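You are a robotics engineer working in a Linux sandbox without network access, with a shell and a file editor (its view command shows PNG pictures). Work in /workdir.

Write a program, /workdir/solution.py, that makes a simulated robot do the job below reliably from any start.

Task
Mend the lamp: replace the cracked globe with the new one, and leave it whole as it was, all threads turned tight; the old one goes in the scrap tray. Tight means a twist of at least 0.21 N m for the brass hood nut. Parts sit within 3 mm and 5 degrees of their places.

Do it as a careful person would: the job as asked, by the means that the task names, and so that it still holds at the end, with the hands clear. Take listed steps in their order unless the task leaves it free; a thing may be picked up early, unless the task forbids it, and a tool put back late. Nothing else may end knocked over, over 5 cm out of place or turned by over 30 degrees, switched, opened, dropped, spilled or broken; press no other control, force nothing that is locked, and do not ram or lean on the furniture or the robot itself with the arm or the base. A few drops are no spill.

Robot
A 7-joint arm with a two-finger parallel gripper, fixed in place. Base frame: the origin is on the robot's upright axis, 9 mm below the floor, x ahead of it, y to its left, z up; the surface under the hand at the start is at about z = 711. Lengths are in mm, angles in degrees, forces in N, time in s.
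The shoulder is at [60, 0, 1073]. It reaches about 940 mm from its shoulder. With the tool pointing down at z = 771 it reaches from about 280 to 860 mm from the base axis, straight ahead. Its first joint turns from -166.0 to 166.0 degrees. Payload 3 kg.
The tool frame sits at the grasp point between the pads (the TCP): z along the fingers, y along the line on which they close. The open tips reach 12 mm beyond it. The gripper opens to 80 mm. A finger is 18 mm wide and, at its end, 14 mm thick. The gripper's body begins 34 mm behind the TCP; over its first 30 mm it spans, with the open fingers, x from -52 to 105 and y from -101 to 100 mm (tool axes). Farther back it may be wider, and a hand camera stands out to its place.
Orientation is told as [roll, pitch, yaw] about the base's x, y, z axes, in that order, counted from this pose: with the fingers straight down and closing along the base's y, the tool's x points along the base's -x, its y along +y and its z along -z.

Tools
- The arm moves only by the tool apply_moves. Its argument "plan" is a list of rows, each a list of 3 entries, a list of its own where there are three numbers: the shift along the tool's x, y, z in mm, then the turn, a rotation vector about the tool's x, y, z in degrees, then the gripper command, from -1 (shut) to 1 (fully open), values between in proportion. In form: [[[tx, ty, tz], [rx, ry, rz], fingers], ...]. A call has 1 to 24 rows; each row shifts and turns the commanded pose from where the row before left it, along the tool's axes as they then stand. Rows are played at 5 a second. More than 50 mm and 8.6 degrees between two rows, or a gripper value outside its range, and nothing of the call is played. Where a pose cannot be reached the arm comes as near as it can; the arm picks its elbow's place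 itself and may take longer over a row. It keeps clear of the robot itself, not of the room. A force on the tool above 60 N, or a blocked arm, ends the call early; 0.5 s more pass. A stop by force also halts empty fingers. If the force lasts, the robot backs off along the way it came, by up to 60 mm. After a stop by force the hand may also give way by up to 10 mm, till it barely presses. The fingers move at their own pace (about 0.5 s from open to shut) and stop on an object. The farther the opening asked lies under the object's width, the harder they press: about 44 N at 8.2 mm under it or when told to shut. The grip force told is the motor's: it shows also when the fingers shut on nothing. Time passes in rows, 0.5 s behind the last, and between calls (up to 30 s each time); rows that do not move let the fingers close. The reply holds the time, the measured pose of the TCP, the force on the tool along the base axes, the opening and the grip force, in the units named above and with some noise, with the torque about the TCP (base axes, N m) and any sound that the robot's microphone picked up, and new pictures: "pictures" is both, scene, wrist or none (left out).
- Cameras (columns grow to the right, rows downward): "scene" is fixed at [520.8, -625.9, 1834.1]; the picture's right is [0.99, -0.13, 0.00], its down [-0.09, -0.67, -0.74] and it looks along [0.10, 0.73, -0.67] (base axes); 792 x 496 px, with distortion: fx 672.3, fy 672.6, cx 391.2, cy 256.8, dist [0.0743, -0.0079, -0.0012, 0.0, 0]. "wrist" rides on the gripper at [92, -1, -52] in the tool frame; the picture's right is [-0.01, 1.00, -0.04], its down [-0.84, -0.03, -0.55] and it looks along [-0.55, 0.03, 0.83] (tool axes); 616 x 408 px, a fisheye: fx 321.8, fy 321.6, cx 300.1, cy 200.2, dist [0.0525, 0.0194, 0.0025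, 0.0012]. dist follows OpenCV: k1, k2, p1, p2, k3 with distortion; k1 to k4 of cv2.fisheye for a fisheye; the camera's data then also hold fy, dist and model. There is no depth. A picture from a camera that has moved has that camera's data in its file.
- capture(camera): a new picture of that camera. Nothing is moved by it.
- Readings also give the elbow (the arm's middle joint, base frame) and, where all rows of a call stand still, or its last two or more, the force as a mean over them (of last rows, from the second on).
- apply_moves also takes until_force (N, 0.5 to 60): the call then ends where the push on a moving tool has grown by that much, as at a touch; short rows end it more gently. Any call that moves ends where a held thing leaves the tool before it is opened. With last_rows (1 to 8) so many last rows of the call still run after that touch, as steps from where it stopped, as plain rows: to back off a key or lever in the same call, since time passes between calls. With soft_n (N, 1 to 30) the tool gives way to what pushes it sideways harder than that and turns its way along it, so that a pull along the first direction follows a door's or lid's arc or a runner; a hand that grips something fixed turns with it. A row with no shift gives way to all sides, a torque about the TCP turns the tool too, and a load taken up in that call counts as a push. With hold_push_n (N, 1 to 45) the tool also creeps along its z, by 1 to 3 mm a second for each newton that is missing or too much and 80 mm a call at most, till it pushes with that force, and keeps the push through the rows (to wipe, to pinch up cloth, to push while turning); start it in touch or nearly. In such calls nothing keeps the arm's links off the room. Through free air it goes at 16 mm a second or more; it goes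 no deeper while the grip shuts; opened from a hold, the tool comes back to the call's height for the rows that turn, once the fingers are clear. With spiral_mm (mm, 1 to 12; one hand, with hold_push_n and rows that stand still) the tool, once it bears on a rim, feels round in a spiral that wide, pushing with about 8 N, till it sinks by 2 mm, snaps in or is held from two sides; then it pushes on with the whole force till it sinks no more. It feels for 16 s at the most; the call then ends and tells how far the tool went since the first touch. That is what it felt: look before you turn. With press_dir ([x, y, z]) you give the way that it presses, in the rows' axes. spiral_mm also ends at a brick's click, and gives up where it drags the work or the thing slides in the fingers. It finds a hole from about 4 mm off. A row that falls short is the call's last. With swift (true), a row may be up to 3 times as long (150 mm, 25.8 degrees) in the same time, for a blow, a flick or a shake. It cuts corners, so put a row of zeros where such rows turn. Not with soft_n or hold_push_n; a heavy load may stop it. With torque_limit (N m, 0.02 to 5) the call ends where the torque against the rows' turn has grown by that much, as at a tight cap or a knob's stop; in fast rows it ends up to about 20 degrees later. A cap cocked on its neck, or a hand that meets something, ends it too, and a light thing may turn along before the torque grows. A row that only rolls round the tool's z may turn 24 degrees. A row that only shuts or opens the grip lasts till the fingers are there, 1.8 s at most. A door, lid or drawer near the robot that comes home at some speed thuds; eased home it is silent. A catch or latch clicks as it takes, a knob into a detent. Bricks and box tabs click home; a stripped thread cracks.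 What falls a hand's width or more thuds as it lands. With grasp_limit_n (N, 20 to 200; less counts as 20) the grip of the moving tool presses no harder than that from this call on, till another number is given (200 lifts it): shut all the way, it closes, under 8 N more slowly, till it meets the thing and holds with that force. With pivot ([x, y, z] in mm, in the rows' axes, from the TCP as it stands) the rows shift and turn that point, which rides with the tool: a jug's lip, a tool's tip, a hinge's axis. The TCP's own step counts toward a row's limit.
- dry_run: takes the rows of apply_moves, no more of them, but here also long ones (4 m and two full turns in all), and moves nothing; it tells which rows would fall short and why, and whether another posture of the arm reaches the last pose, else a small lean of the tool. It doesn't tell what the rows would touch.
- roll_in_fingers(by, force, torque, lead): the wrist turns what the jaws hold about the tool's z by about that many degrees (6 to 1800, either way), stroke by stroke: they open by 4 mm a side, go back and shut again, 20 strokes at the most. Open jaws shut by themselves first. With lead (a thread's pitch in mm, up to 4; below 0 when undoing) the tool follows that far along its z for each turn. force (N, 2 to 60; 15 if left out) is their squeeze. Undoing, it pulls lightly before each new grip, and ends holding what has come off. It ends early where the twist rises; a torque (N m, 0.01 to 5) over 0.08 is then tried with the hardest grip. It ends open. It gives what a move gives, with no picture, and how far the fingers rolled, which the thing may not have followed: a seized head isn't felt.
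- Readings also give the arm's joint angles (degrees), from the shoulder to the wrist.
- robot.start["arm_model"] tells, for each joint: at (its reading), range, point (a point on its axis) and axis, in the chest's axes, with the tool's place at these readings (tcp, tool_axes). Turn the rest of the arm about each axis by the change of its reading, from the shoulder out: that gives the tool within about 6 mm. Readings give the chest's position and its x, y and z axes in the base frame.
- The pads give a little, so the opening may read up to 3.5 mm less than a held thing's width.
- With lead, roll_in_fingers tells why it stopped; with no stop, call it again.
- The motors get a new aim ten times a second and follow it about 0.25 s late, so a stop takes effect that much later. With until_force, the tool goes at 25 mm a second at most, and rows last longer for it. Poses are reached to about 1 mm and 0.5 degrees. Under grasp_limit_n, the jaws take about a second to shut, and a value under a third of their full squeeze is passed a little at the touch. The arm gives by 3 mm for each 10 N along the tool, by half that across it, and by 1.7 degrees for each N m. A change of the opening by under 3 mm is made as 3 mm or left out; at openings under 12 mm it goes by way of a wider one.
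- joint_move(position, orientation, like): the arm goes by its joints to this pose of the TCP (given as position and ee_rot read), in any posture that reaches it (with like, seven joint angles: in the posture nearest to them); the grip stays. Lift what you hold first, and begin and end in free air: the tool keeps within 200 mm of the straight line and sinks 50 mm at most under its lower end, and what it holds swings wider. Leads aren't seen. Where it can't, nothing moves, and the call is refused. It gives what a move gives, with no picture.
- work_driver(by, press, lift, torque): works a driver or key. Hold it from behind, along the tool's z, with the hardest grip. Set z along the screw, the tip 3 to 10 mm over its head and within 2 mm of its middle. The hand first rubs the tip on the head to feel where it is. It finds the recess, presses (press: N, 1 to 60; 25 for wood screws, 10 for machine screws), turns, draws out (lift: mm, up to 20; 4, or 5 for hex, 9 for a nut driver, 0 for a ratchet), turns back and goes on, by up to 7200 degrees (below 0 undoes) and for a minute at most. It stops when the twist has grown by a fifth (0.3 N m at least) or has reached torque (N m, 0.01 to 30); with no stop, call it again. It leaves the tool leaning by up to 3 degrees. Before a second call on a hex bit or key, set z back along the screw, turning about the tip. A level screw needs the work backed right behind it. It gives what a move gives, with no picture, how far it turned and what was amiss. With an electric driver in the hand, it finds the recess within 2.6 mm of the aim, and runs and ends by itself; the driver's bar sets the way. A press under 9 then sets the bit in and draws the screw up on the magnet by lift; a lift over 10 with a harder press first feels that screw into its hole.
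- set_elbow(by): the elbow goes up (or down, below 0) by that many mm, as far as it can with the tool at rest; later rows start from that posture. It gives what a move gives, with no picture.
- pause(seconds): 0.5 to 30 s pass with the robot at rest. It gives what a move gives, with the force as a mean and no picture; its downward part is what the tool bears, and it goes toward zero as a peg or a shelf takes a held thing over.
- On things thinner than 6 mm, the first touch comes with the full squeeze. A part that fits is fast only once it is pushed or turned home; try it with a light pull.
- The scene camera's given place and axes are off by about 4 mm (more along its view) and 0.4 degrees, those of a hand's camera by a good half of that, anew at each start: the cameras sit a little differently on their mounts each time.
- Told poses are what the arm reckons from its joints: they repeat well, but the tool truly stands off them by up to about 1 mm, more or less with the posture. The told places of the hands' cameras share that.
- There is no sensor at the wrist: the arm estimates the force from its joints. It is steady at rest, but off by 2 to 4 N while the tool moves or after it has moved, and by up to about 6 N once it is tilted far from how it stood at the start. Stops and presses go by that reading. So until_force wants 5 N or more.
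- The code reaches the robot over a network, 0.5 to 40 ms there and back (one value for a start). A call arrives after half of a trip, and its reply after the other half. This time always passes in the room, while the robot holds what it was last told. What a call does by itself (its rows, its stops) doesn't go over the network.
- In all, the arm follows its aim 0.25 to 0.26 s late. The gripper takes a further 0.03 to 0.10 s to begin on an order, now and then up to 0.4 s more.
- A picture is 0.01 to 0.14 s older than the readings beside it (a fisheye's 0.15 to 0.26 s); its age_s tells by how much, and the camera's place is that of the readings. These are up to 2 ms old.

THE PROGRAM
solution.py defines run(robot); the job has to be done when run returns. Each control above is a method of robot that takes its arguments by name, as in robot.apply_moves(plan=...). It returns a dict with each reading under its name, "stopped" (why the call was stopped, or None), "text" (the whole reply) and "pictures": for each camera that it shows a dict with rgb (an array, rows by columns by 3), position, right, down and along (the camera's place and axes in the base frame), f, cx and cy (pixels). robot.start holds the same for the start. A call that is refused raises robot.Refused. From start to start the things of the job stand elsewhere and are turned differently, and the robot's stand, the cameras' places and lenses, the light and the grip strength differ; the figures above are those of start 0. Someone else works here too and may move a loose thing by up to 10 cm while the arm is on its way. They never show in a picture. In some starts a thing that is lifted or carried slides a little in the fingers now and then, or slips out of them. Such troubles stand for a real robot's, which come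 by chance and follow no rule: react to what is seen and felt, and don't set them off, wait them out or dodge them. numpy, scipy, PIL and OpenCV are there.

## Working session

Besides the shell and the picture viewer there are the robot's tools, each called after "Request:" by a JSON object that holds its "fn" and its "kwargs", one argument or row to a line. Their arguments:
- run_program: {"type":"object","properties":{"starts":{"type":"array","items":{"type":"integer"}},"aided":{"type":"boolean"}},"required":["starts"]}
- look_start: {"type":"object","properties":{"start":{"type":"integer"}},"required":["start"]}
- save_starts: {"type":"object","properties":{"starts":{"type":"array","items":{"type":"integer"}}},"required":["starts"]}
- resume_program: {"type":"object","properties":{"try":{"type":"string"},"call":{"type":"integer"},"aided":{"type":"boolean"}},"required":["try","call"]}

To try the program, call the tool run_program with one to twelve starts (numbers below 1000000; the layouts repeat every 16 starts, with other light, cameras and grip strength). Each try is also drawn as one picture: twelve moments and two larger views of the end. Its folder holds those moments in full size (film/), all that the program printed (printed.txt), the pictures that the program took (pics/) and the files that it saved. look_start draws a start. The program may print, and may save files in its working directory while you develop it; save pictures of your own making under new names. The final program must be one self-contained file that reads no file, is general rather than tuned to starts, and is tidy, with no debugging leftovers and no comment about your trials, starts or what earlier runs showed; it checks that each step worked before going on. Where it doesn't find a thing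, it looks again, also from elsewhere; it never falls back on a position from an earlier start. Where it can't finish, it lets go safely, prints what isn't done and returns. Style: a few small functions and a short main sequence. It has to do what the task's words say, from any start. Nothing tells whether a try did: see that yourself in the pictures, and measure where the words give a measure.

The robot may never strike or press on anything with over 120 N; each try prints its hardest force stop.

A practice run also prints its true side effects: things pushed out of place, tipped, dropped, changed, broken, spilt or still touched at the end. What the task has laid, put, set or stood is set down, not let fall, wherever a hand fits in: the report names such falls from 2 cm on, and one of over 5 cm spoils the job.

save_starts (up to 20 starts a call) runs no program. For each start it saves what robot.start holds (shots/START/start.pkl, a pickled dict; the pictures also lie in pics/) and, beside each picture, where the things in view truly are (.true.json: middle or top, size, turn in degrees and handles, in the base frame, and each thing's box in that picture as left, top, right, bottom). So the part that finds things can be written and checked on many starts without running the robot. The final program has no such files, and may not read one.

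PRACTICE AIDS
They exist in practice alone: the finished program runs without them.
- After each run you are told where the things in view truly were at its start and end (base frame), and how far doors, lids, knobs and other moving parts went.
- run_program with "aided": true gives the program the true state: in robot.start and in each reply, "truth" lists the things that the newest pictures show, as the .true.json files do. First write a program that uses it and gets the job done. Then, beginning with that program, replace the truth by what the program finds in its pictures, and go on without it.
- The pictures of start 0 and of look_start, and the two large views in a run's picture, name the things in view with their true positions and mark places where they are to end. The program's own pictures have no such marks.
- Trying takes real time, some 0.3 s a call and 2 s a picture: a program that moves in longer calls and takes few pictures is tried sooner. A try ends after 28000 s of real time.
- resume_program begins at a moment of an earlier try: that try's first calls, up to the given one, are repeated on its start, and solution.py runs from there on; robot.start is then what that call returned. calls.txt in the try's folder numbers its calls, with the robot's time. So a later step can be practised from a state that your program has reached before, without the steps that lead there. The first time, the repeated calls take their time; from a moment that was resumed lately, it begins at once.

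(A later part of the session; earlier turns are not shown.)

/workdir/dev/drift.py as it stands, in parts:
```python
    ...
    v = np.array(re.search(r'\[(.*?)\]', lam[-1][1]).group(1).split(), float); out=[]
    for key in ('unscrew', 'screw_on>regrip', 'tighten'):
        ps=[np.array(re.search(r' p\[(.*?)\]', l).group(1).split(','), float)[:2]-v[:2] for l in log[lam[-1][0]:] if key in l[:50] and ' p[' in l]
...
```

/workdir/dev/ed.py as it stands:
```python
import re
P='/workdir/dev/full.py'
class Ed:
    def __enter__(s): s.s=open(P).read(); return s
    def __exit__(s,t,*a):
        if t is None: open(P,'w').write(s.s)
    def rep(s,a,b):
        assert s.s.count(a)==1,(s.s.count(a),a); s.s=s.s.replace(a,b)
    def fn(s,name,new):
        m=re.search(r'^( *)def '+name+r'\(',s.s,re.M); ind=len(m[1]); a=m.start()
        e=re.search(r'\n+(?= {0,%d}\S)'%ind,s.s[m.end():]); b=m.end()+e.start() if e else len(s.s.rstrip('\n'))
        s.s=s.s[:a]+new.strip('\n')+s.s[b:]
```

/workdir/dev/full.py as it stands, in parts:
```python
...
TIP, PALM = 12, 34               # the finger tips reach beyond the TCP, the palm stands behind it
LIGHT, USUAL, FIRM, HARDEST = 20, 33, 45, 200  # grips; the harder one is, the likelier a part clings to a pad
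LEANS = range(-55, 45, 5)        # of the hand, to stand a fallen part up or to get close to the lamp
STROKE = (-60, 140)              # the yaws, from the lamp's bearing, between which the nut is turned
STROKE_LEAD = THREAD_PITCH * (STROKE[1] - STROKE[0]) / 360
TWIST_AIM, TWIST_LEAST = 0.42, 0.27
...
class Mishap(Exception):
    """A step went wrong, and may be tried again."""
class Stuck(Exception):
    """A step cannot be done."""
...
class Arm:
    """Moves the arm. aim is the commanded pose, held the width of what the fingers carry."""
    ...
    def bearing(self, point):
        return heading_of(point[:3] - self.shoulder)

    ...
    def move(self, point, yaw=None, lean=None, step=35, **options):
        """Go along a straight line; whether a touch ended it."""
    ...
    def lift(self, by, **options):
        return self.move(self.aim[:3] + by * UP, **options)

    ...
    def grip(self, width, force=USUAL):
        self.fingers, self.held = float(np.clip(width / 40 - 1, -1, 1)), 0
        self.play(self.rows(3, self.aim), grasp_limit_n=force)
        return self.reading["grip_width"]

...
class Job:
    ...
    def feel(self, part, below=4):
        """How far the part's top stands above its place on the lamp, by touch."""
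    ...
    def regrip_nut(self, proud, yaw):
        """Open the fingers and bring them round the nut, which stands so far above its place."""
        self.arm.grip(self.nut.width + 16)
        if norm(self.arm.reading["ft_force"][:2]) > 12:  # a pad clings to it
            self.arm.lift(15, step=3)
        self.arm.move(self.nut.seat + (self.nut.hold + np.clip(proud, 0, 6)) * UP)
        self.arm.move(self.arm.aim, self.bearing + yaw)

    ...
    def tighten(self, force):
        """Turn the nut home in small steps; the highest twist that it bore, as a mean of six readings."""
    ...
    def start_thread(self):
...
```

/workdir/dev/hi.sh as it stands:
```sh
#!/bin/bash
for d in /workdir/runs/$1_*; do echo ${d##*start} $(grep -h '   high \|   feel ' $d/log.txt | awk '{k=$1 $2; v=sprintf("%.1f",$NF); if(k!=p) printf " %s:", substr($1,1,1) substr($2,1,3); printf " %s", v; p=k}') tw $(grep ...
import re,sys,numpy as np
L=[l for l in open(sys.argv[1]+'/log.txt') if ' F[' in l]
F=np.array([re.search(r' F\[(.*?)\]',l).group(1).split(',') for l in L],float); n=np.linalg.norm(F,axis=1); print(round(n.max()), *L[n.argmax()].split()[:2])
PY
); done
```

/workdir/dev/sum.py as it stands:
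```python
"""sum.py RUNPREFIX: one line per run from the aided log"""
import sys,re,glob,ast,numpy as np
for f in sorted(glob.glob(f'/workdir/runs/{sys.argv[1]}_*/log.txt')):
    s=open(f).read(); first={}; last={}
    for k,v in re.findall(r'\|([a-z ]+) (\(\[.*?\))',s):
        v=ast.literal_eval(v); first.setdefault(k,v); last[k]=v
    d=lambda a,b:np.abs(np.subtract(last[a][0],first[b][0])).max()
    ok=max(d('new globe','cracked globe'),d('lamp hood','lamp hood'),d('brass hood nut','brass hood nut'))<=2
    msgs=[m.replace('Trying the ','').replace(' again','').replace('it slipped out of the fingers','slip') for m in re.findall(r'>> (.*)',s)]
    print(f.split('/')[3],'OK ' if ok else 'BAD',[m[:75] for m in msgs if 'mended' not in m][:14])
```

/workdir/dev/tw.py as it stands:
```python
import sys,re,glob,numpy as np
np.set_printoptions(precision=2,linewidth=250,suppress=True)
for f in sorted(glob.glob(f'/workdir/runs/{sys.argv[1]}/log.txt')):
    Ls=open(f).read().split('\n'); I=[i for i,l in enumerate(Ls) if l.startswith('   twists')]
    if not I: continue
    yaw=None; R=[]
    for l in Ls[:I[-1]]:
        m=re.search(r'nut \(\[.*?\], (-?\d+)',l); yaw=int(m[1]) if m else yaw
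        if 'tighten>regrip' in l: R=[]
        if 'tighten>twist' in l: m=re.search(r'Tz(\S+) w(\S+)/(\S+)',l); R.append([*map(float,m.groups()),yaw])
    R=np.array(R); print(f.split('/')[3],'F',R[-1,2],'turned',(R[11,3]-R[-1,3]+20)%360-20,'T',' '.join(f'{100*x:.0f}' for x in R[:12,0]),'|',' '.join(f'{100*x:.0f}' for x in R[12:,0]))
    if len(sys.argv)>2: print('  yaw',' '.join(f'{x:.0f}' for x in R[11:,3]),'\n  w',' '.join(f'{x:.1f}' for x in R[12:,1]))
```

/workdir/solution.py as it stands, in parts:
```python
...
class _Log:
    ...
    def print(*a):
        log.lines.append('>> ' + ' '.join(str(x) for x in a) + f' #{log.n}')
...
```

Request:
{"fn": "run_program", "kwargs": {
  "starts": [168,139,113,176,177,178,180,181,182,183,184,185],
  "aided": true
}}

```text
start 168: the program ran to its end; ended at 608 s after 389 calls; force stops 0; side effects: none; picture: runs/032_start168/film.png
truly, at the start (base frame, mm): new globe middle [476.0, 528.0, 683.0], turned -24.0 degrees; lamp hood middle [384.0, 376.0, 849.0], turned -44.0 degrees; brass hood nut middle [384.0, 376.0, 871.0], turned -44.0 degrees; cracked globe middle [384.0, 376.0, 806.0], turned -44.0 degrees; scrap tray top [302.0, 611.0, 651.0], turned -73.0 degrees
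truly, at the end (base frame, mm): new globe middle [384.0, 376.0, 806.0], turned 9.0 degrees; lamp hood middle [384.0, 376.0, 849.0], turned -40.0 degrees; brass hood nut middle [384.0, 376.0, 871.0], turned 86.0 degrees; cracked globe middle [311.0, 614.0, 687.0], turned -26.0 degrees; scrap tray top [302.0, 611.0, 651.0], turned -73.0 degrees
['The lamp is mended, and the cracked globe is in the scrap'] real 522

start 139: the program ran to its end; ended at 610 s after 389 calls; force stops 0; side effects: none; picture: runs/032_start139/film.png
truly, at the start (base frame, mm): new globe middle [614.0, 319.0, 703.0], turned -35.0 degrees; lamp hood middle [546.0, 565.0, 852.0], turned -38.0 degrees; brass hood nut middle [546.0, 565.0, 872.0], turned -38.0 degrees; cracked globe middle [546.0, 565.0, 813.0], turned -38.0 degrees; scrap tray top [343.0, 676.0, 674.0], turned -53.0 degrees
truly, at the end (base frame, mm): new globe middle [546.0, 565.0, 813.0], turned -15.0 degrees; lamp hood middle [545.0, 565.0, 852.0], turned -37.0 degrees; brass hood nut middle [546.0, 565.0, 872.0], turned -6.0 degrees; cracked globe middle [347.0, 676.0, 706.0], turned -20.0 degrees; scrap tray top [343.0, 676.0, 674.0], turned -53.0 degrees
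['The lamp is mended, and the cracked globe is in the scrap'] real 530

start 113: the program ran to its end; ended at 609 s after 387 calls; force stops 0; side effects: none; picture: runs/032_start113/film.png
truly, at the start (base frame, mm): new globe middle [620.0, 170.0, 783.0], turned -15.0 degrees; lamp hood middle [630.0, 358.0, 939.0], turned -50.0 degrees; brass hood nut middle [630.0, 358.0, 960.0], turned -50.0 degrees; cracked globe middle [630.0, 358.0, 899.0], turned -50.0 degrees; scrap tray top [531.0, 660.0, 753.0], turned -18.0 degrees
truly, at the end (base frame, mm): new globe middle [631.0, 358.0, 899.0], turned -23.0 degrees; lamp hood middle [631.0, 358.0, 939.0], turned -53.0 degrees; brass hood nut middle [630.0, 358.0, 960.0], turned 44.0 degrees; cracked globe middle [531.0, 665.0, 787.0], turned -27.0 degrees; scrap tray top [531.0, 660.0, 753.0], turned -18.0 degrees
['The lamp is mended, and the cracked globe is in the scrap'] real 523

start 176: the program ran to its end; ended at 607 s after 391 calls; force stops 0; side effects: none; picture: runs/032_start176/film.png
truly, at the start (base frame, mm): new globe middle [641.0, 189.0, 747.0], turned -40.0 degrees; lamp hood middle [628.0, 452.0, 914.0], turned -79.0 degrees; brass hood nut middle [628.0, 452.0, 936.0], turned -79.0 degrees; cracked globe middle [628.0, 452.0, 871.0], turned -79.0 degrees; scrap tray top [525.0, 643.0, 715.0], turned -73.0 degrees
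truly, at the end (base frame, mm): new globe middle [629.0, 452.0, 871.0], turned -20.0 degrees; lamp hood middle [628.0, 452.0, 914.0], turned -80.0 degrees; brass hood nut middle [628.0, 452.0, 936.0], turned 90.0 degrees; cracked globe middle [526.0, 648.0, 751.0], turned -63.0 degrees; scrap tray top [525.0, 643.0, 715.0], turned -73.0 degrees
['The lamp is mended, and the cracked globe is in the scrap'] real 548

start 177: the program ran to its end; ended at 1147 s after 785 calls; force stops 0; side effects: none; picture: runs/032_start177/film.png
truly, at the start (base frame, mm): new globe middle [620.0, 170.0, 783.0], turned -15.0 degrees; lamp hood middle [630.0, 358.0, 939.0], turned -50.0 degrees; brass hood nut middle [630.0, 358.0, 960.0], turned -50.0 degrees; cracked globe middle [630.0, 358.0, 899.0], turned -50.0 degrees; scrap tray top [531.0, 660.0, 753.0], turned -18.0 degrees
truly, at the end (base frame, mm): new globe middle [631.0, 358.0, 899.0], turned -43.0 degrees; lamp hood middle [631.0, 358.0, 939.0], turned -43.0 degrees; brass hood nut middle [630.0, 358.0, 960.0], turned -168.0 degrees; cracked globe middle [534.0, 663.0, 787.0], turned -24.0 degrees; scrap tray top [531.0, 660.0, 753.0], turned -18.0 degrees
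['The lamp is mended, and the cracked globe is in the scrap'] real 925

start 178: the program ran to its end; ended at 634 s after 401 calls; force stops 0; side effects: none; picture: runs/032_start178/film.png
truly, at the start (base frame, mm): new globe middle [662.0, -168.0, 716.0], turned -168.0 degrees; lamp hood middle [644.0, -33.0, 872.0], turned -91.0 degrees; brass hood nut middle [644.0, -33.0, 892.0], turned -91.0 degrees; cracked globe middle [644.0, -33.0, 831.0], turned -91.0 degrees; scrap tray top [594.0, 157.0, 686.0], turned -53.0 degrees
truly, at the end (base frame, mm): new globe middle [644.0, -33.0, 831.0], turned -132.0 degrees; lamp hood middle [644.0, -33.0, 872.0], turned -87.0 degrees; brass hood nut middle [644.0, -33.0, 892.0], turned 38.0 degrees; cracked globe middle [595.0, 158.0, 720.0], turned -102.0 degrees; scrap tray top [594.0, 157.0, 686.0], turned -53.0 degrees
['The lamp is mended, and the cracked globe is in the scrap'] real 555

start 180: the program ran to its end; ended at 600 s after 385 calls; force stops 0; side effects: none; picture: runs/032_start180/film.png
truly, at the start (base frame, mm): new globe middle [755.0, 222.0, 793.0], turned 77.0 degrees; lamp hood middle [629.0, 418.0, 968.0], turned -50.0 degrees; brass hood nut middle [629.0, 418.0, 991.0], turned -50.0 degrees; cracked globe middle [629.0, 418.0, 923.0], turned -50.0 degrees; scrap tray top [434.0, 611.0, 759.0], turned -42.0 degrees
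truly, at the end (base frame, mm): new globe middle [629.0, 418.0, 923.0], turned 94.0 degrees; lamp hood middle [629.0, 418.0, 968.0], turned -56.0 degrees; brass hood nut middle [629.0, 418.0, 991.0], turned -52.0 degrees; cracked globe middle [436.0, 620.0, 797.0], turned -28.0 degrees; scrap tray top [434.0, 611.0, 759.0], turned -42.0 degrees
['The lamp is mended, and the cracked globe is in the scrap'] real 511

start 181: the program ran to its end; ended at 613 s after 389 calls; force stops 0; side effects: none; picture: runs/032_start181/film.png
truly, at the start (base frame, mm): new globe middle [798.0, 318.0, 858.0], turned -117.0 degrees; lamp hood middle [609.0, 478.0, 1031.0], turned -39.0 degrees; brass hood nut middle [609.0, 478.0, 1054.0], turned -39.0 degrees; cracked globe middle [609.0, 478.0, 986.0], turned -39.0 degrees; scrap tray top [341.0, 737.0, 824.0], turned -71.0 degrees
truly, at the end (base frame, mm): new globe middle [609.0, 477.0, 986.0], turned -96.0 degrees; lamp hood middle [610.0, 478.0, 1031.0], turned -38.0 degrees; brass hood nut middle [609.0, 478.0, 1054.0], turned 21.0 degrees; cracked globe middle [344.0, 747.0, 862.0], turned -11.0 degrees; scrap tray top [341.0, 737.0, 824.0], turned -71.0 degrees
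['The lamp is mended, and the cracked globe is in the scrap'] real 541

start 182: the program ran to its end; ended at 592 s after 377 calls; force stops 0; side effects: none; picture: runs/032_start182/film.png
truly, at the start (base frame, mm): new globe middle [755.0, 238.0, 688.0], turned 147.0 degrees; lamp hood middle [662.0, 340.0, 838.0], turned -57.0 degrees; brass hood nut middle [662.0, 340.0, 857.0], turned -57.0 degrees; cracked globe middle [662.0, 340.0, 799.0], turned -57.0 degrees; scrap tray top [478.0, 604.0, 659.0], turned -65.0 degrees
truly, at the end (base frame, mm): new globe middle [662.0, 340.0, 799.0], turned 66.0 degrees; lamp hood middle [662.0, 340.0, 838.0], turned -57.0 degrees; brass hood nut middle [662.0, 340.0, 857.0], turned -64.0 degrees; cracked globe middle [478.0, 609.0, 692.0], turned -30.0 degrees; scrap tray top [478.0, 604.0, 659.0], turned -65.0 degrees
['The lamp is mended, and the cracked globe is in the scrap'] real 518

start 183: the program ran to its end; ended at 705 s after 453 calls; force stops 0; side effects: none; picture: runs/032_start183/film.png
truly, at the start (base frame, mm): new globe middle [676.0, -427.0, 770.0], turned 75.0 degrees; lamp hood middle [726.0, -232.0, 929.0], turned -96.0 degrees; brass hood nut middle [726.0, -232.0, 950.0], turned -96.0 degrees; cracked globe middle [726.0, -232.0, 888.0], turned -96.0 degrees; scrap tray top [671.0, 95.0, 740.0], turned -127.0 degrees
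truly, at the end (base frame, mm): new globe middle [726.0, -232.0, 888.0], turned 85.0 degrees; lamp hood middle [726.0, -232.0, 929.0], turned -95.0 degrees; brass hood nut middle [726.0, -232.0, 950.0], turned 30.0 degrees; cracked globe middle [676.0, 94.0, 774.0], turned -100.0 degrees; scrap tray top [671.0, 95.0, 740.0], turned -127.0 degrees
['The lamp is mended, and the cracked globe is in the scrap'] real 634

start 184: the program ran to its end; ended at 619 s after 423 calls; force stops 0; side effects: none; picture: runs/032_start184/film.png
truly, at the start (base frame, mm): new globe middle [476.0, 528.0, 683.0], turned -24.0 degrees; lamp hood middle [384.0, 376.0, 849.0], turned -44.0 degrees; brass hood nut middle [384.0, 376.0, 871.0], turned -44.0 degrees; cracked globe middle [384.0, 376.0, 806.0], turned -44.0 degrees; scrap tray top [302.0, 611.0, 651.0], turned -73.0 degrees
truly, at the end (base frame, mm): new globe middle [384.0, 376.0, 806.0], turned 5.0 degrees; lamp hood middle [384.0, 376.0, 849.0], turned -40.0 degrees; brass hood nut middle [384.0, 376.0, 871.0], turned 83.0 degrees; cracked globe middle [307.0, 617.0, 687.0], turned -25.0 degrees; scrap tray top [302.0, 611.0, 651.0], turned -73.0 degrees
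['The lamp is mended, and the cracked globe is in the scrap'] real 590

start 185: the program ran to its end; ended at 727 s after 475 calls; force stops 0; side effects: none; picture: runs/032_start185/film.png
truly, at the start (base frame, mm): new globe middle [669.0, 350.0, 755.0], turned -166.0 degrees; lamp hood middle [588.0, 468.0, 930.0], turned -42.0 degrees; brass hood nut middle [588.0, 468.0, 953.0], turned -42.0 degrees; cracked globe middle [588.0, 468.0, 884.0], turned -42.0 degrees; scrap tray top [478.0, 688.0, 721.0], turned -28.0 degrees
truly, at the end (base frame, mm): new globe middle [588.0, 469.0, 884.0], turned 120.0 degrees; lamp hood middle [589.0, 469.0, 930.0], turned -36.0 degrees; brass hood nut middle [588.0, 468.0, 953.0], turned -101.0 degrees; cracked globe middle [469.0, 698.0, 759.0], turned -21.0 degrees; scrap tray top [478.0, 688.0, 721.0], turned -28.0 degrees
['The lamp is mended, and the cracked globe is in the scrap'] real 629
```

```bash
cd /workdir/dev; python3 sum.py 032; ./hi.sh 032; python3 tw.py '032_*' | cut -c1-200
```

```text
032_start113 OK  []
032_start139 OK  []
032_start168 OK  []
032_start176 OK  []
032_start177 OK  ['nut: slip. #127', 'nut: slip. #175', 'nut: slip. #322', 'new globe: slip. #473', 'nut: slip. #600']
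032_start178 OK  []
032_start180 OK  []
032_start181 OK  []
032_start182 OK  []
032_start183 OK  []
032_start184 OK  []
032_start185 OK  []
113 fnut: 0.4 hnew: 1.6 fnew: -0.0 hhoo: 0.9 fhoo: -0.1 hnut: 1.4 fnut: -0.1 tw 0.48 maxF 15 #115 take>unscrew>comes_free
139 fnut: 10.2 hnew: 0.7 fnew: 0.2 hhoo: 0.5 fhoo: 0.2 hnut: 0.1 fnut: 0.1 tw 0.47 maxF 11 #258 feel>touch>lift
168 fnut: 3.1 hnew: 0.6 fnew: 0.3 hhoo: 0.6 fhoo: 0.2 hnut: -0.1 fnut: 0.1 tw 0.49 maxF 13 #115 take>unscrew>comes_free
176 fnut: -6.7 hnew: 0.4 fnew: 0.0 hhoo: 0.3 fhoo: -0.3 hnut: 0.1 fnut: -0.0 tw 0.45 maxF 10 #117 take>unscrew>comes_free
177 fnut: -0.6 -7.5 -7.1 -7.2 -7.0 fnew: -7.9 hnew: -0.3 fnew: 0.2 hhoo: 14.1 0.6 fhoo: 0.3 fnut: -7.0 hnut: -0.7 fnut: -0.0 tw 0.44 maxF 15 #571 lower_onto_lamp>touch>lift
178 fnut: 8.9 hnew: 0.6 fnew: 0.1 hhoo: 0.5 fhoo: -0.1 hnut: 0.2 fnut: -0.2 tw 0.45 maxF 11 #52 take>unscrew>comes_free
180 fnut: 12.2 hnew: -0.1 fnew: 0.4 hhoo: 0.5 fhoo: 0.1 hnut: 1.0 fnut: 0.1 tw 0.47 maxF 11 #114 take>unscrew>comes_free
181 fnut: -1.8 hnew: -0.3 fnew: 0.2 hhoo: 0.6 fhoo: -0.1 hnut: 0.2 fnut: 0.1 tw 0.48 maxF 13 #115 <lambda>>take>unscrew
182 fnut: -2.9 hnew: 1.0 fnew: 0.3 hhoo: 0.8 fhoo: 0.0 hnut: 1.4 fnut: 0.1 tw 0.47 maxF 12 #244 lower_onto_lamp>touch>lift
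183 fnut: 7.6 hnew: -0.7 fnew: 0.4 hhoo: 2.4 fhoo: -0.0 hnut: 2.6 2.6 2.6 2.6 2.6 2.6 2.6 2.5 fnut: 0.0 tw 0.51 maxF 13 #173 set_down>touch>lift
184 fnut: 3.2 hnew: 0.7 fnew: 0.1 hhoo: 0.5 fhoo: -0.1 hnut: -0.6 fnut: -0.0 tw 0.29 maxF 15 #59 take>unscrew>comes_free
185 fnut: 3.9 hnew: 5.7 5.6 6.0 6.1 6.1 5.9 5.8 5.7 fnew: 0.2 hhoo: 0.6 fhoo: -0.1 fnut: -6.0 hnut: 2.0 fnut: 0.2 tw 0.48 maxF 13 #80 take>unscrew>comes_free
032_start113 F 45.2 turned 7.0 T -3 -15 -5 -17 -1 -2 -1 -4 -14 -3 -16 -5 | 54 48 76 80
032_start139 F 37.1 turned 1.0 T 0 -5 -11 -3 1 -1 -2 -8 -10 -5 -11 -17 | 38 45 45 30 39 47
032_start168 F 41.6 turned 1.0 T -4 5 5 -6 -17 -16 -3 -4 2 8 8 1 | 58 50 37 43 51 46
032_start176 F 43.9 turned 6.0 T -4 -6 -8 -15 -5 -3 -1 6 7 5 7 10 | 50 45 56 44 36 37
032_start177 F 37.3 turned 1.0 T -5 9 -4 -3 -2 -2 6 9 0 -3 0 -14 | 57 49 44 45 33 30
032_start178 F 40.0 turned 8.0 T 1 -17 -7 1 6 3 -7 -1 2 -4 -5 -3 | 25 44 50 50 51 36
032_start180 F 37.3 turned 5.0 T -3 4 -8 -5 1 14 2 -3 5 -1 14 9 | 89 112 88
032_start181 F 40.4 turned 1.0 T 3 -3 1 -1 -3 2 1 2 5 -5 -5 -5 | 67 57 68 45 46
032_start182 F 42.0 turned 7.0 T 3 2 -1 4 -13 -3 -8 -14 -5 -3 1 4 | 43 47 66 56 54
032_start183 F 41.0 turned 6.0 T 1 -9 -5 7 7 15 -8 -28 -26 -36 -12 -8 | 26 49 31 50 42 55
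032_start184 F 40.8 turned 11.0 T -8 -4 2 2 0 0 3 2 -15 2 -5 -12 | 4 4 -4 17 18 13 37 31 26 30 18 8 9 3 1 -12 -18 -20 -2 16 23 17 4 0 21 2 -1 2 1 3 -13 -4 -17 -29 -4 -14 -7 15 34 48
032_start185 F 49.9 turned 1.0 T 17 3 -1 12 12 -2 5 0 9 3 -3 0 | 44 42 51 46 65 67
```

```bash
cd /workdir/dev; grep -n "tighten\|twists" ../runs/032_start184/log.txt | sed -E 's/\{.*\}//; s/<lambda>>//; s/screw_on>//' | cut -c1-200; grep "unscrew " ../runs/032_start184/log.txt | head -3 | cut -c1-200;  grep "screw_on " ../runs/032_start184/log.txt | tail -4 | cut -c1-200
```

```text
414:#357 tighten>regrip_nut>grip  t560.8 p[383.8, 375.2, 876.8] [0.0, -0.3, -11.2] F[-0.6, 0.7, -0.3] Tz0.07 w40.9/0.0  q[29, 10, 18, 138, -7, 31, 65]
415:#358 tighten>regrip_nut  t561.5 p[383.8, 375.1, 876.8] [0.0, -0.3, -11.2] F[-0.5, 0.8, -0.3] Tz0.06 w40.9/0.0  q[29, 10, 18, 138, -7, 31, 65]
416:#359 tighten>regrip_nut  t563.8 p[383.6, 374.8, 876.8] [0.0, 0.3, 159.3] F[0.3, -0.1, -0.3] Tz-0.12 w40.9/0.2  q[6, 13, 41, 138, -17, 32, -97]
417:#360 tighten>twist  t564.5 p[383.4, 374.8, 876.6] [0.0, 0.3, 156.0] F[0.2, 0.8, 0.6] Tz-0.08 w40.9/0.1  q[7, 13, 40, 138, -17, 32, -94]
418:#361 tighten>twist  t565.2 p[383.6, 374.7, 876.4] [0.0, 0.3, 152.8] F[1.1, 0.3, -0.3] Tz-0.04 w40.9/0.1  q[7, 13, 40, 138, -17, 32, -91]
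419:#362 tighten>twist  t565.9 p[383.6, 374.7, 876.4] [0.0, 0.3, 150.1] F[1.4, -0.1, -0.2] Tz0.02 w40.9/0.1  q[7, 13, 39, 138, -16, 32, -88]
420:#363 tighten>twist  t566.6 p[383.5, 374.7, 876.5] [0.0, 0.3, 147.1] F[0.8, 0.9, -0.8] Tz0.02 w40.9/0.0  q[8, 13, 39, 138, -16, 32, -85]
421:#364 tighten>twist  t567.3 p[383.5, 374.8, 876.5] [0.0, 0.3, 144.1] F[0.5, 1.2, -1.4] Tz0.0 w40.9/0.1  q[8, 13, 38, 138, -16, 32, -83]
422:#365 tighten>twist  t568.0 p[383.6, 374.6, 876.4] [0.0, 0.3, 141.0] F[0.7, 1.2, -1.0] Tz0.0 w40.9/0.1  q[9, 13, 38, 138, -16, 32, -80]
423:#366 tighten>twist  t568.7 p[383.7, 374.6, 877.2] [0.0, 0.3, 137.8] F[0.4, 1.6, -0.7] Tz0.03 w40.9/0.1  q[9, 13, 38, 138, -15, 32, -77]
424:#367 tighten>twist  t569.4 p[383.6, 374.7, 876.7] [0.0, 0.3, 135.1] F[0.1, 0.3, -1.4] Tz0.02 w40.9/0.0  q[10, 13, 37, 138, -15, 32, -74]
425:#368 tighten>twist  t570.1 p[383.5, 374.7, 876.7] [0.0, 0.3, 132.1] F[-0.1, 0.3, -0.9] Tz-0.15 w40.9/0.0  q[10, 13, 37, 138, -15, 32, -71]
426:#369 tighten>twist  t570.8 p[383.5, 374.4, 876.7] [0.0, 0.3, 129.0] F[0.5, 1.9, 0.3] Tz0.02 w40.9/0.0  q[11, 13, 36, 138, -15, 32, -69]
427:#370 tighten>twist  t571.5 p[383.8, 375.4, 876.9] [0.0, 0.3, 125.9] F[0.0, 1.1, -0.1] Tz-0.05 w40.9/0.2  q[11, 13, 36, 137, -14, 32, -65]
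428:#371 tighten>twist  t572.2 p[383.8, 375.4, 876.7] [0.0, 0.3, 123.2] F[0.2, 0.8, -0.8] Tz-0.12 w40.9/0.1  q[12, 13, 35, 138, -14, 32, -63]
429:#372 tighten>grip  t573.7 p[383.2, 375.1, 877.1] [0.0, 0.1, 123.1] F[-0.6, 0.9, -0.8] Tz-0.15 w23.5/44.9  q[12, 12, 36, 138, -14, 32, -63]
430:#373 tighten>twist  t574.4 p[383.1, 375.4, 877.1] [0.0, 0.1, 120.3] F[-2.5, 0.2, 0.2] Tz0.04 w23.5/43.0  q[12, 12, 35, 138, -14, 32, -60]
431:#374 tighten>twist  t575.1 p[383.2, 375.2, 877.1] [0.0, 0.1, 117.4] F[1.4, -0.3, -0.7] Tz0.04 w23.3/42.7  q[12, 12, 35, 138, -13, 32, -58]
432:#375 tighten>twist  t575.8 p[383.2, 375.1, 877.1] [0.0, 0.1, 114.3] F[-0.6, -0.5, -0.9] Tz-0.04 w23.1/42.0  q[13, 12, 34, 138, -13, 32, -55]
433:#376 tighten>twist  t576.5 p[383.1, 375.2, 877.1] [0.0, 0.1, 111.5] F[-0.1, -0.2, -1.3] Tz0.17 w23.3/43.1  |brass hood nut ([384, 376, 871], 93, 0) q[13, 12, 34, 138, -13, 32, -52]
434:#377 tighten>twist  t577.2 p[383.1, 375.3, 877.1] [0.0, 0.1, 108.4] F[1.8, 0.5, -0.4] Tz0.18 w23.3/42.1  |brass hood nut ([384, 376, 871], 91, 0) q[14, 12, 33, 138, -13, 32, -49]
435:#378 tighten>twist  t577.9 p[383.2, 375.1, 877.1] [0.0, 0.1, 105.7] F[0.6, 0.8, 0.2] Tz0.13 w23.3/43.5  |brass hood nut ([384, 376, 871], 90, 0) q[14, 12, 33, 138, -13, 32, -47]
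436:#379 tighten>twist  t578.6 p[383.2, 375.1, 877.1] [0.0, 0.1, 102.8] F[-0.5, 0.3, 0.9] Tz0.37 w23.5/43.0  |brass hood nut ([384, 376, 871], 88, 0) q[15, 12, 33, 138, -12, 32, -44]
437:#380 tighten>twist  t579.3 p[383.1, 375.1, 877.1] [0.0, 0.1, 99.6] F[0.0, 0.4, 0.8] Tz0.31 w23.5/44.1  |brass hood nut ([384, 376, 871], 86, 0) q[15, 12, 32, 138, -12, 32, -41]
438:#381 tighten>twist  t580.5 p[383.1, 375.3, 877.1] [0.1, 0.2, 96.7] F[-2.1, -0.6, -0.3] Tz0.26 w23.8/39.8  |brass hood nut ([384, 376, 871], 84, 0) q[16, 12, 32, 138, -12, 32, -38]
439:#382 tighten>twist  t581.2 p[383.1, 375.0, 877.1] [0.1, 0.2, 93.8] F[-1.5, -0.3, 0.6] Tz0.3 w24.0/41.5  q[16, 12, 31, 138, -12, 32, -35]
440:#383 tighten>twist  t581.9 p[383.1, 374.9, 877.1] [0.0, 0.2, 90.6] F[-0.4, 0.6, 0.0] Tz0.18 w24.2/42.2  q[16, 12, 31, 138, -12, 32, -32]
441:#384 tighten>twist  t582.6 p[383.1, 374.8, 877.0] [0.0, 0.2, 87.3] F[0.6, 0.4, -0.8] Tz0.08 w24.2/43.1  q[17, 12, 30, 138, -11, 32, -29]
442:#385 tighten>twist  t583.3 p[383.0, 374.9, 877.0] [0.0, 0.2, 84.5] F[-2.1, -0.1, 0.0] Tz0.09 w24.2/43.0  q[17, 12, 30, 138, -11, 32, -26]
443:#386 tighten>twist  t584.0 p[383.0, 374.9, 877.0] [0.0, 0.2, 81.6] F[-1.0, -1.1, -0.7] Tz0.03 w24.2/43.1  q[18, 12, 30, 138, -11, 32, -24]
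444:#387 tighten>twist  t584.7 p[382.9, 374.8, 877.0] [0.0, -0.1, 78.3] F[-2.7, -0.9, -1.4] Tz0.01 w24.2/42.9  q[18, 11, 29, 138, -11, 31, -21]
445:#388 tighten>twist  t585.4 p[382.6, 374.5, 876.5] [0.0, 0.1, 75.0] F[-3.8, 0.5, -2.8] Tz-0.12 w24.0/41.4  q[19, 11, 29, 138, -11, 31, -17]
446:#389 tighten>twist  t586.1 p[382.7, 375.0, 876.5] [0.0, 0.2, 72.0] F[-3.1, 1.2, -1.3] Tz-0.18 w23.8/39.4  q[19, 11, 28, 138, -10, 31, -14]
447:#390 tighten>twist  t586.8 p[382.8, 375.1, 876.5] [0.0, 0.2, 69.1] F[-2.5, 1.3, -1.1] Tz-0.2 w23.5/39.3  q[19, 11, 28, 138, -10, 32, -12]
448:#391 tighten>twist  t587.5 p[382.8, 375.2, 876.5] [0.0, 0.2, 66.2] F[-3.3, 0.8, 0.6] Tz-0.02 w23.3/37.2  q[20, 11, 28, 138, -10, 32, -9]
449:#392 tighten>twist  t588.2 p[382.8, 375.3, 876.5] [0.0, 0.3, 63.7] F[-3.6, 2.3, 0.3] Tz0.16 w23.3/36.6  q[20, 11, 27, 138, -10, 32, -7]
450:#393 tighten>twist  t588.9 p[382.8, 375.3, 876.5] [0.1, 0.0, 60.6] F[-2.4, 0.9, 0.6] Tz0.23 w23.3/37.5  q[21, 11, 27, 138, -10, 31, -4]
451:#394 tighten>twist  t589.6 p[382.9, 375.5, 876.4] [0.0, 0.0, 57.5] F[-2.0, 1.6, 0.4] Tz0.17 w23.5/38.3  q[21, 11, 26, 138, -10, 31, -1]
452:#395 tighten>twist  t590.3 p[383.0, 375.6, 876.4] [0.0, 0.0, 54.3] F[1.6, 3.6, 0.2] Tz0.04 w23.8/39.5  q[22, 11, 26, 138, -9, 31, 2]
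453:#396 tighten>twist  t591.0 p[382.7, 375.1, 876.4] [0.0, 0.0, 51.4] F[-3.7, 2.4, 0.9] Tz0.0 w24.0/41.3  q[22, 11, 26, 138, -9, 31, 4]
454:#397 tighten>twist  t591.7 p[382.9, 375.4, 876.4] [0.0, 0.0, 48.6] F[-3.6, 2.7, -0.3] Tz0.21 w24.0/40.7  q[22, 11, 25, 138, -9, 31, 7]
455:#398 tighten>twist  t592.4 p[383.1, 375.6, 876.4] [0.0, 0.1, 45.4] F[-3.1, 2.3, -1.1] Tz0.02 w24.2/42.0  |brass hood nut ([384, 376, 871], 83, 0) q[23, 11, 25, 138, -9, 31, 10]
456:#399 tighten>twist  t593.1 p[382.7, 375.2, 876.4] [0.0, 0.0, 42.5] F[-4.2, 0.4, 0.6] Tz-0.01 w24.2/43.0  q[23, 11, 24, 138, -9, 31, 13]
457:#400 tighten>twist  t593.8 p[383.0, 375.5, 876.4] [0.0, 0.1, 39.3] F[-2.3, 4.1, 0.2] Tz0.02 w24.2/42.3  q[24, 11, 24, 138, -9, 31, 16]
458:#401 tighten>twist  t594.5 p[382.8, 375.3, 876.4] [0.0, 0.0, 36.4] F[-3.2, 3.2, 1.0] Tz0.01 w24.2/43.0  q[24, 11, 24, 138, -8, 31, 19]
459:#402 tighten>twist  t595.2 p[383.2, 375.6, 876.4] [0.0, 0.1, 33.1] F[-4.2, 3.3, -0.9] Tz0.03 w24.2/42.7  q[24, 11, 23, 138, -8, 31, 22]
460:#403 tighten>twist  t595.9 p[382.7, 375.3, 876.4] [0.0, 0.0, 30.2] F[-0.3, 5.2, -0.9] Tz-0.13 w24.2/41.9  q[25, 11, 23, 138, -8, 31, 25]
461:#404 tighten>twist  t596.6 p[383.1, 375.5, 876.4] [0.0, 0.0, 27.2] F[-1.0, 1.9, -1.0] Tz-0.04 w24.0/40.8  q[25, 11, 22, 138, -8, 31, 28]
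462:#405 tighten>twist  t597.3 p[383.1, 375.5, 876.4] [0.0, 0.0, 24.1] F[0.2, 0.2, -1.7] Tz-0.17 w23.8/40.0  q[26, 11, 22, 138, -8, 31, 31]
463:#406 tighten>twist  t598.0 p[383.1, 375.5, 876.4] [0.0, 0.0, 21.2] F[-0.3, 1.7, -1.0] Tz-0.29 w23.5/38.9  q[26, 11, 22, 138, -8, 31, 33]
464:#407 tighten>twist  t598.7 p[383.0, 375.5, 876.4] [0.0, 0.0, 18.2] F[0.1, -1.5, -0.3] Tz-0.04 w23.3/38.0  q[26, 11, 21, 138, -8, 31, 36]
465:#408 tighten>twist  t599.4 p[382.9, 375.4, 876.4] [0.0, 0.0, 15.3] F[-0.7, -0.4, 0.3] Tz-0.14 w23.3/36.5  q[27, 11, 21, 138, -7, 31, 39]
466:#409 tighten>twist  t600.1 p[382.9, 375.4, 876.4] [-0.1, 0.0, 12.4] F[-3.9, 0.5, -0.7] Tz-0.07 w23.3/37.0  q[27, 11, 21, 138, -7, 31, 42]
467:#410 tighten>twist  t600.8 p[383.3, 375.5, 876.4] [0.0, 0.0, 9.6] F[-0.3, 2.1, -2.1] Tz0.15 w23.5/37.2  q[27, 11, 20, 138, -7, 31, 45]
468:#411 tighten>twist  t601.6 p[383.3, 375.4, 876.4] [0.0, 0.0, 6.8] F[-0.3, 0.9, -2.0] Tz0.34 w23.5/39.2  q[28, 11, 20, 138, -7, 31, 47]
469:#412 tighten>twist  t602.4 p[383.2, 375.4, 876.4] [0.0, 0.0, 3.7] F[2.1, 0.1, -1.4] Tz0.48 w24.0/40.8  q[28, 11, 20, 138, -7, 31, 50]
470:   twists -0.03 0.29 [ 0.07  0.07 -0.01  0.2   0.21  0.16  0.4   0.34  0.29  0.33  0.21  0.11  0.12  0.06  0.04 -0.09 -0.15 -0.17  0.01  0.19  0.26  0.2   0.07  0.03  0.24  0.05  0.02  0.05  0.04 
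471:#413 tighten>let_go>grip  t603.7 p[383.1, 375.4, 876.4] [0.0, 0.0, 3.1] F[1.7, 0.5, -1.3] Tz0.06 w44.9/0.1  q[28, 11, 19, 138, -7, 31, 51]
472:#414 tighten>let_go>lift  t605.2 p[383.0, 375.2, 916.8] [0.0, 0.0, 3.1] F[0.1, 0.7, 0.1] Tz-0.12 w44.9/0.1  q[28, 5, 21, 137, -3, 37, 48]
#58 <lambda>>take>unscrew  t84.1 p[382.4, 375.1, 878.4] [0.0, -0.2, -170.6] F[-3.2, 1.6, -0.2] Tz-0.14 w23.8/38.8  |brass hood nut ([384, 376, 871], 155, 0) q[6, 13, 41, 138, -16, 33, -128]
#65 <lambda>>take>unscrew  t95.1 p[382.5, 375.3, 878.9] [0.0, -0.2, -170.4] F[-1.5, 2.7, 0.6] Tz-0.04 w23.5/32.4  |brass hood nut ([384, 376, 872], -4, 0) q[5, 13, 41, 138, -16, 33, -128]
#72 <lambda>>take>unscrew  t106.2 p[382.8, 375.6, 879.9] [0.1, -0.2, -170.4] F[-3.1, 0.2, 3.2] Tz-0.12 w24.2/31.6  |brass hood nut ([384, 376, 872], -164, 0) q[6, 13, 41, 137, -16, 33, -128]
#341 <lambda>>screw_on  t530.5 p[382.7, 375.5, 877.9] [-0.1, 0.2, -11.5] F[-4.0, 1.2, -0.2] Tz-0.03 w24.4/18.0  |brass hood nut ([384, 376, 871], 163, 0) q[29, 10, 18, 138, -6, 31, 65]
#346 <lambda>>screw_on  t540.2 p[384.1, 375.2, 877.4] [0.0, -0.3, -11.3] F[1.6, 0.2, -0.2] Tz0.0 w23.8/16.0  |brass hood nut ([384, 376, 871], 96, 0) q[29, 10, 19, 138, -7, 31, 65]
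#351 <lambda>>screw_on  t550.0 p[384.4, 375.3, 876.9] [0.0, -0.1, -11.5] F[2.6, 0.9, 0.3] Tz-0.23 w23.8/13.7  |brass hood nut ([384, 376, 871], 95, 0) q[30, 10, 18, 138, -6, 31, 65]
#356 <lambda>>screw_on  t559.5 p[383.8, 375.2, 876.8] [0.0, -0.3, -11.2] F[0.2, 1.1, -0.1] Tz-0.15 w24.0/15.4  |brass hood nut ([384, 376, 871], 94, 0) q[29, 10, 18, 138, -7, 31, 65]
```

```bash
cd /workdir/dev; cat > stress3.py <<'EOF'


def run(robot):
    arm = Arm(robot)
    arm.fingers = -1.0
    arm.aim[3:5] = 0
    c = arm.aim[:3].copy(); b = arm.bearing(c)
    def yaw(): return [t["yaw"] for t in robot.capture(camera="wrist")["truth"] if "nut" in t["name"]]
    def regrip(force):
        arm.grip(42); arm.move(c, b + 120); arm.grip(0, force)
    def slow(force, step=3, n=24):
        regrip(force); T = []
        for _ in range(n):
            arm.move(arm.aim, arm.aim[5] - step); T.append(round(100 * arm.reading["wrist_torque"][2]))
        print("step", step, force, arm.reading["grasp_force"], yaw(), round(np.mean(T)), T, [l for l in arm.reading["text"].split("\n") if "sound" in l or "crack" in l])
    def fast(force):
        regrip(force); arm.move(arm.aim, b - 60)
        print("fast", force, arm.reading["grasp_force"], yaw(), arm.reading["wrist_torque"], [l for l in arm.reading["text"].split("\n") if "sound" in l or "crack" in l])
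    print(yaw())
    slow(45); fast(45); fast(45); slow(200); fast(200); fast(200); slow(200, 10, 16)
    arm.grip(45); arm.lift(40)
EOF
cat full.py stress3.py > ../solution.py; grep -n "tighten>twist" ../runs/029_start179/log.txt | tail -1 | cut -c1-60;  grep -n "tighten>twist" ../runs/032_start168/log.txt | tail -1 | cut -c1-60
```

```text
471:#414 screw_on>tighten>twist  t608.0 p[666.9, 340.5, 947.
435:#378 screw_on>tighten>twist  t590.7 p[383.1, 375.9, 876.
```

Request:
{"fn": "resume_program", "kwargs": {
  "try": "032_start184",
  "call": 412,
  "aided": true
}}

```text
start 184: the program ran to its end; ended at 697 s after 99 calls; force stops 0; side effects: none; picture: runs/033_start184/film.png
truly, at the start (base frame, mm): new globe middle [476.0, 528.0, 683.0], turned -24.0 degrees; lamp hood middle [384.0, 376.0, 849.0], turned -44.0 degrees; brass hood nut middle [384.0, 376.0, 871.0], turned -44.0 degrees; cracked globe middle [384.0, 376.0, 806.0], turned -44.0 degrees; scrap tray top [302.0, 611.0, 651.0], turned -73.0 degrees
truly, at the end (base frame, mm): new globe middle [384.0, 376.0, 806.0], turned 5.0 degrees; lamp hood middle [384.0, 376.0, 849.0], turned -40.0 degrees; brass hood nut middle [384.0, 376.0, 871.0], turned 59.0 degrees; cracked globe middle [307.0, 617.0, 687.0], turned -25.0 degrees; scrap tray top [302.0, 611.0, 651.0], turned -73.0 degrees; scrap tray middle [302.0, 611.0, 664.0], turned -73.0 degrees; leaflet middle [753.0, 290.0, 782.0], turned -49.0 degrees
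[83.0]
step 3 45 40.6 [82.0] 7 [-20, -18, -23, -24, 0, 20, 15, 32, 39, 36, 39, 11, 15, 15, 7, -1, -2, -8, -12, 0, -2, 4, 21, 33] []
fast 45 40.6 [81.0] [-0.11, 0.12, 0.13] []
fast 45 40.3 [81.0] [-0.13, 0.1, 0.07] []
step 3 200 66.1 [75.0] 16 [12, -11, -13, -18, 15, 25, 43, 55, 47, 59, 44, 48, 36, 30, 14, 8, 5, 3, -9, -6, 1, -3, -11, 3] []
fast 200 65.7 [63.0] [-0.25, 0.05, 0.58] []
fast 200 66.0 [61.0] [-0.07, -0.06, 0.28] []
step 10 200 65.7 [59.0] 20 [25, 21, -4, -6, 33, 15, 6, -7, 30, 53, 33, -19, 35, 53, 35, 16] []
```

```bash
cd /workdir/dev; sed -i 's/    slow(45); fast(45); fast(45); slow(200); fast(200); fast(200); slow(200, 10, 16)/    slow(45); slow(200); fast(200); fast(200); slow(200, 10, 16)/' stress3.py; cat full.py stress3.py > ../solution.py; grep -n "tighten>twist" ../runs/029_start169/log.txt | tail -1 | cut -c1-60;  grep -n "tighten>twist" ../runs/032_start180/log.txt | tail -1 | cut -c1-60
```

```text
503:#434 screw_on>tighten>twist  t664.2 p[587.9, 469.6, 958.
431:#374 screw_on>tighten>twist  t582.5 p[629.3, 418.6, 997.
```

Request:
{"fn": "resume_program", "kwargs": {
  "try": "029_start179",
  "call": 414,
  "aided": true
}}

```text
start 179: the program ran to its end; ended at 685 s after 89 calls; force stops 0; side effects: none; picture: runs/034_start179/film.png
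truly, at the start (base frame, mm): new globe middle [717.0, 209.0, 745.0], turned 83.0 degrees; lamp hood middle [667.0, 340.0, 919.0], turned -48.0 degrees; brass hood nut middle [667.0, 340.0, 942.0], turned -48.0 degrees; cracked globe middle [667.0, 340.0, 874.0], turned -48.0 degrees; scrap tray top [420.0, 595.0, 712.0], turned -33.0 degrees
truly, at the end (base frame, mm): new globe middle [667.0, 340.0, 874.0], turned 2.0 degrees; lamp hood middle [668.0, 341.0, 919.0], turned -48.0 degrees; brass hood nut middle [667.0, 340.0, 942.0], turned 77.0 degrees; cracked globe middle [421.0, 604.0, 749.0], turned -18.0 degrees; scrap tray top [420.0, 595.0, 712.0], turned -33.0 degrees; leaflet middle [1035.0, 261.0, 841.0], turned -53.0 degrees; scrap tray middle [420.0, 595.0, 725.0], turned -33.0 degrees
[85.0]
step 3 45 37.2 [84.0] 26 [27, 26, 29, 35, 29, 26, 15, 32, 24, 28, 24, 27, 24, 35, 22, 26, 37, 27, 28, 33, 19, 13, 22, 22] []
step 3 200 36.5 [82.0] 31 [39, 30, 31, 23, 37, 33, 18, 14, 19, 24, 18, 34, 25, 47, 36, 38, 49, 61, 45, 42, 26, 21, 30, 11] []
fast 200 36.9 [78.0] [0.26, -0.33, 0.17] []
fast 200 36.6 [78.0] [0.21, -0.18, 0.19] []
step 10 200 36.9 [77.0] 22 [39, 20, 36, 18, 8, 46, 30, -6, 3, 44, 24, -9, 15, 22, 34, 21] []
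```

Request:
{"fn": "resume_program", "kwargs": {
  "try": "032_start180",
  "call": 374,
  "aided": true
}}

```text
start 180: the program ran to its end; ended at 661 s after 89 calls; force stops 0; side effects: none; picture: runs/035_start180/film.png
truly, at the start (base frame, mm): new globe middle [755.0, 222.0, 793.0], turned 77.0 degrees; lamp hood middle [629.0, 418.0, 968.0], turned -50.0 degrees; brass hood nut middle [629.0, 418.0, 991.0], turned -50.0 degrees; cracked globe middle [629.0, 418.0, 923.0], turned -50.0 degrees; scrap tray top [434.0, 611.0, 759.0], turned -42.0 degrees
truly, at the end (base frame, mm): new globe middle [629.0, 418.0, 923.0], turned 94.0 degrees; lamp hood middle [629.0, 418.0, 968.0], turned -56.0 degrees; brass hood nut middle [629.0, 418.0, 991.0], turned -72.0 degrees; cracked globe middle [436.0, 620.0, 797.0], turned -28.0 degrees; scrap tray top [434.0, 611.0, 759.0], turned -42.0 degrees; leaflet middle [960.0, 381.0, 895.0], turned -58.0 degrees; scrap tray middle [434.0, 611.0, 773.0], turned -42.0 degrees
[-52.0]
step 3 45 36.9 [-60.0] 75 [69, 86, 66, 95, 91, 106, 88, 78, 60, 74, 64, 63, 80, 73, 47, 61, 60, 98, 111, 79, 66, 77, 54, 64] []
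step 3 200 37.2 [-65.0] 69 [44, 42, 55, 53, 68, 85, 99, 92, 99, 71, 89, 75, 63, 64, 55, 55, 40, 40, 59, 56, 112, 89, 73, 72] []
fast 200 36.8 [-66.0] [0.23, -0.08, 0.64] []
fast 200 36.7 [-68.0] [-0.19, -0.11, 0.64] []
step 10 200 36.7 [-72.0] 70 [54, 86, 80, 83, 61, 61, 99, 58, 69, 64, 58, 62, 65, 67, 54, 103] []
```

Request:
{"fn": "resume_program", "kwargs": {
  "try": "029_start169",
  "call": 434,
  "aided": true
}}

```text
start 169: the program ran to its end; ended at 743 s after 89 calls; force stops 0; side effects: none; picture: runs/036_start169/film.png
truly, at the start (base frame, mm): new globe middle [668.0, 351.0, 755.0], turned -166.0 degrees; lamp hood middle [588.0, 468.0, 930.0], turned -42.0 degrees; brass hood nut middle [588.0, 468.0, 953.0], turned -42.0 degrees; cracked globe middle [588.0, 468.0, 884.0], turned -42.0 degrees; scrap tray top [477.0, 689.0, 721.0], turned -28.0 degrees
truly, at the end (base frame, mm): new globe middle [589.0, 469.0, 884.0], turned 116.0 degrees; lamp hood middle [589.0, 469.0, 930.0], turned -28.0 degrees; brass hood nut middle [588.0, 468.0, 953.0], turned -63.0 degrees; cracked globe middle [474.0, 693.0, 759.0], turned -23.0 degrees; scrap tray top [477.0, 689.0, 721.0], turned -28.0 degrees; scrap tray middle [477.0, 689.0, 736.0], turned -28.0 degrees; leaflet middle [915.0, 474.0, 865.0], turned -40.0 degrees
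[-44.0]
step 3 45 45.9 [-48.0] 68 [51, 65, 92, 89, 91, 84, 72, 76, 59, 60, 47, 39, 34, 41, 56, 72, 88, 74, 77, 73, 89, 71, 74, 68] []
step 3 200 59.8 [-55.0] 72 [44, 50, 68, 89, 103, 87, 109, 94, 87, 84, 72, 73, 50, 42, 25, 31, 52, 69, 87, 91, 85, 87, 83, 70] []
fast 200 60.3 [-58.0] [0.49, 0.01, 0.67] []
fast 200 59.7 [-60.0] [0.62, -0.17, 0.73] []
step 10 200 60.3 [-63.0] 72 [84, 76, 125, 84, 51, 49, 106, 91, 54, 35, 53, 98, 90, 45, 27, 82] []
```

```bash
cd /workdir/dev; python3 - <<'EOF'
from ed import Ed
with Ed() as e:
    e.fn("screw_on", '''
    def screw_on(self, nut):
        """Run the nut down and tighten it. If the pads slip early, go over it with the hardest grip."""
        self.start_thread()
        arm, proud, seated = self.arm, self.thread - STROKE_LEAD, False
        for force, enough in ((FIRM, TWIST_AIM), (HARDEST, TWIST_LEAST), (HARDEST, TWIST_LEAST)):
            for level in np.arange(max(proud, 0), -1.5 * STROKE_LEAD, -STROKE_LEAD):
                self.regrip_nut(level, STROKE[1])
                arm.grip(0, force if seated else LIGHT)
                arm.move(arm.aim, self.bearing + STROKE[0])
            twist, proud = self.tighten(force), self.feel(nut)
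            seated = -3 < proud < 1.5
            if seated and twist >= enough:
                return
        raise Stuck(f"the nut bore only {twist:.2f} N m") if seated else Mishap("it does not run down")
''')
EOF
sed 's/^LIGHT, USUAL, FIRM, HARDEST = 20, 33, 45, 200/LIGHT, USUAL, FIRM, HARDEST = 20, 20, 20, 200/' full.py > /tmp/weak.py; cat /tmp/weak.py logwrap.py > ../solution.py; grep -n "^LIGHT" ../solution.py
```

```text
31:LIGHT, USUAL, FIRM, HARDEST = 20, 20, 20, 200  # grips; the harder one is, the likelier a part clings to a pad
```

Request:
{"fn": "run_program", "kwargs": {
  "starts": [184,179],
  "aided": true
}}

```text
start 184: the program ran to its end; ended at 762 s after 528 calls; force stops 0; side effects: none; picture: runs/037_start184/film.png
truly, at the start (base frame, mm): new globe middle [476.0, 528.0, 683.0], turned -24.0 degrees; lamp hood middle [384.0, 376.0, 849.0], turned -44.0 degrees; brass hood nut middle [384.0, 376.0, 871.0], turned -44.0 degrees; cracked globe middle [384.0, 376.0, 806.0], turned -44.0 degrees; scrap tray top [302.0, 611.0, 651.0], turned -73.0 degrees
truly, at the end (base frame, mm): new globe middle [384.0, 376.0, 806.0], turned 6.0 degrees; lamp hood middle [384.0, 376.0, 849.0], turned -52.0 degrees; brass hood nut middle [384.0, 376.0, 871.0], turned 55.0 degrees; cracked globe middle [305.0, 618.0, 687.0], turned -26.0 degrees; scrap tray top [302.0, 611.0, 651.0], turned -73.0 degrees
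['The lamp is mended, and the cracked globe is in the scrap'] real 682

start 179: the program ran to its end; ended at 714 s after 500 calls; force stops 0; side effects: none; picture: runs/037_start179/film.png
truly, at the start (base frame, mm): new globe middle [717.0, 209.0, 745.0], turned 83.0 degrees; lamp hood middle [667.0, 340.0, 919.0], turned -48.0 degrees; brass hood nut middle [667.0, 340.0, 942.0], turned -48.0 degrees; cracked globe middle [667.0, 340.0, 874.0], turned -48.0 degrees; scrap tray top [420.0, 595.0, 712.0], turned -33.0 degrees
truly, at the end (base frame, mm): new globe middle [667.0, 340.0, 874.0], turned 2.0 degrees; lamp hood middle [667.0, 341.0, 919.0], turned -47.0 degrees; brass hood nut middle [667.0, 340.0, 942.0], turned 75.0 degrees; cracked globe middle [420.0, 605.0, 749.0], turned -19.0 degrees; scrap tray top [420.0, 595.0, 712.0], turned -33.0 degrees
['The lamp is mended, and the cracked globe is in the scrap'] real 708
```

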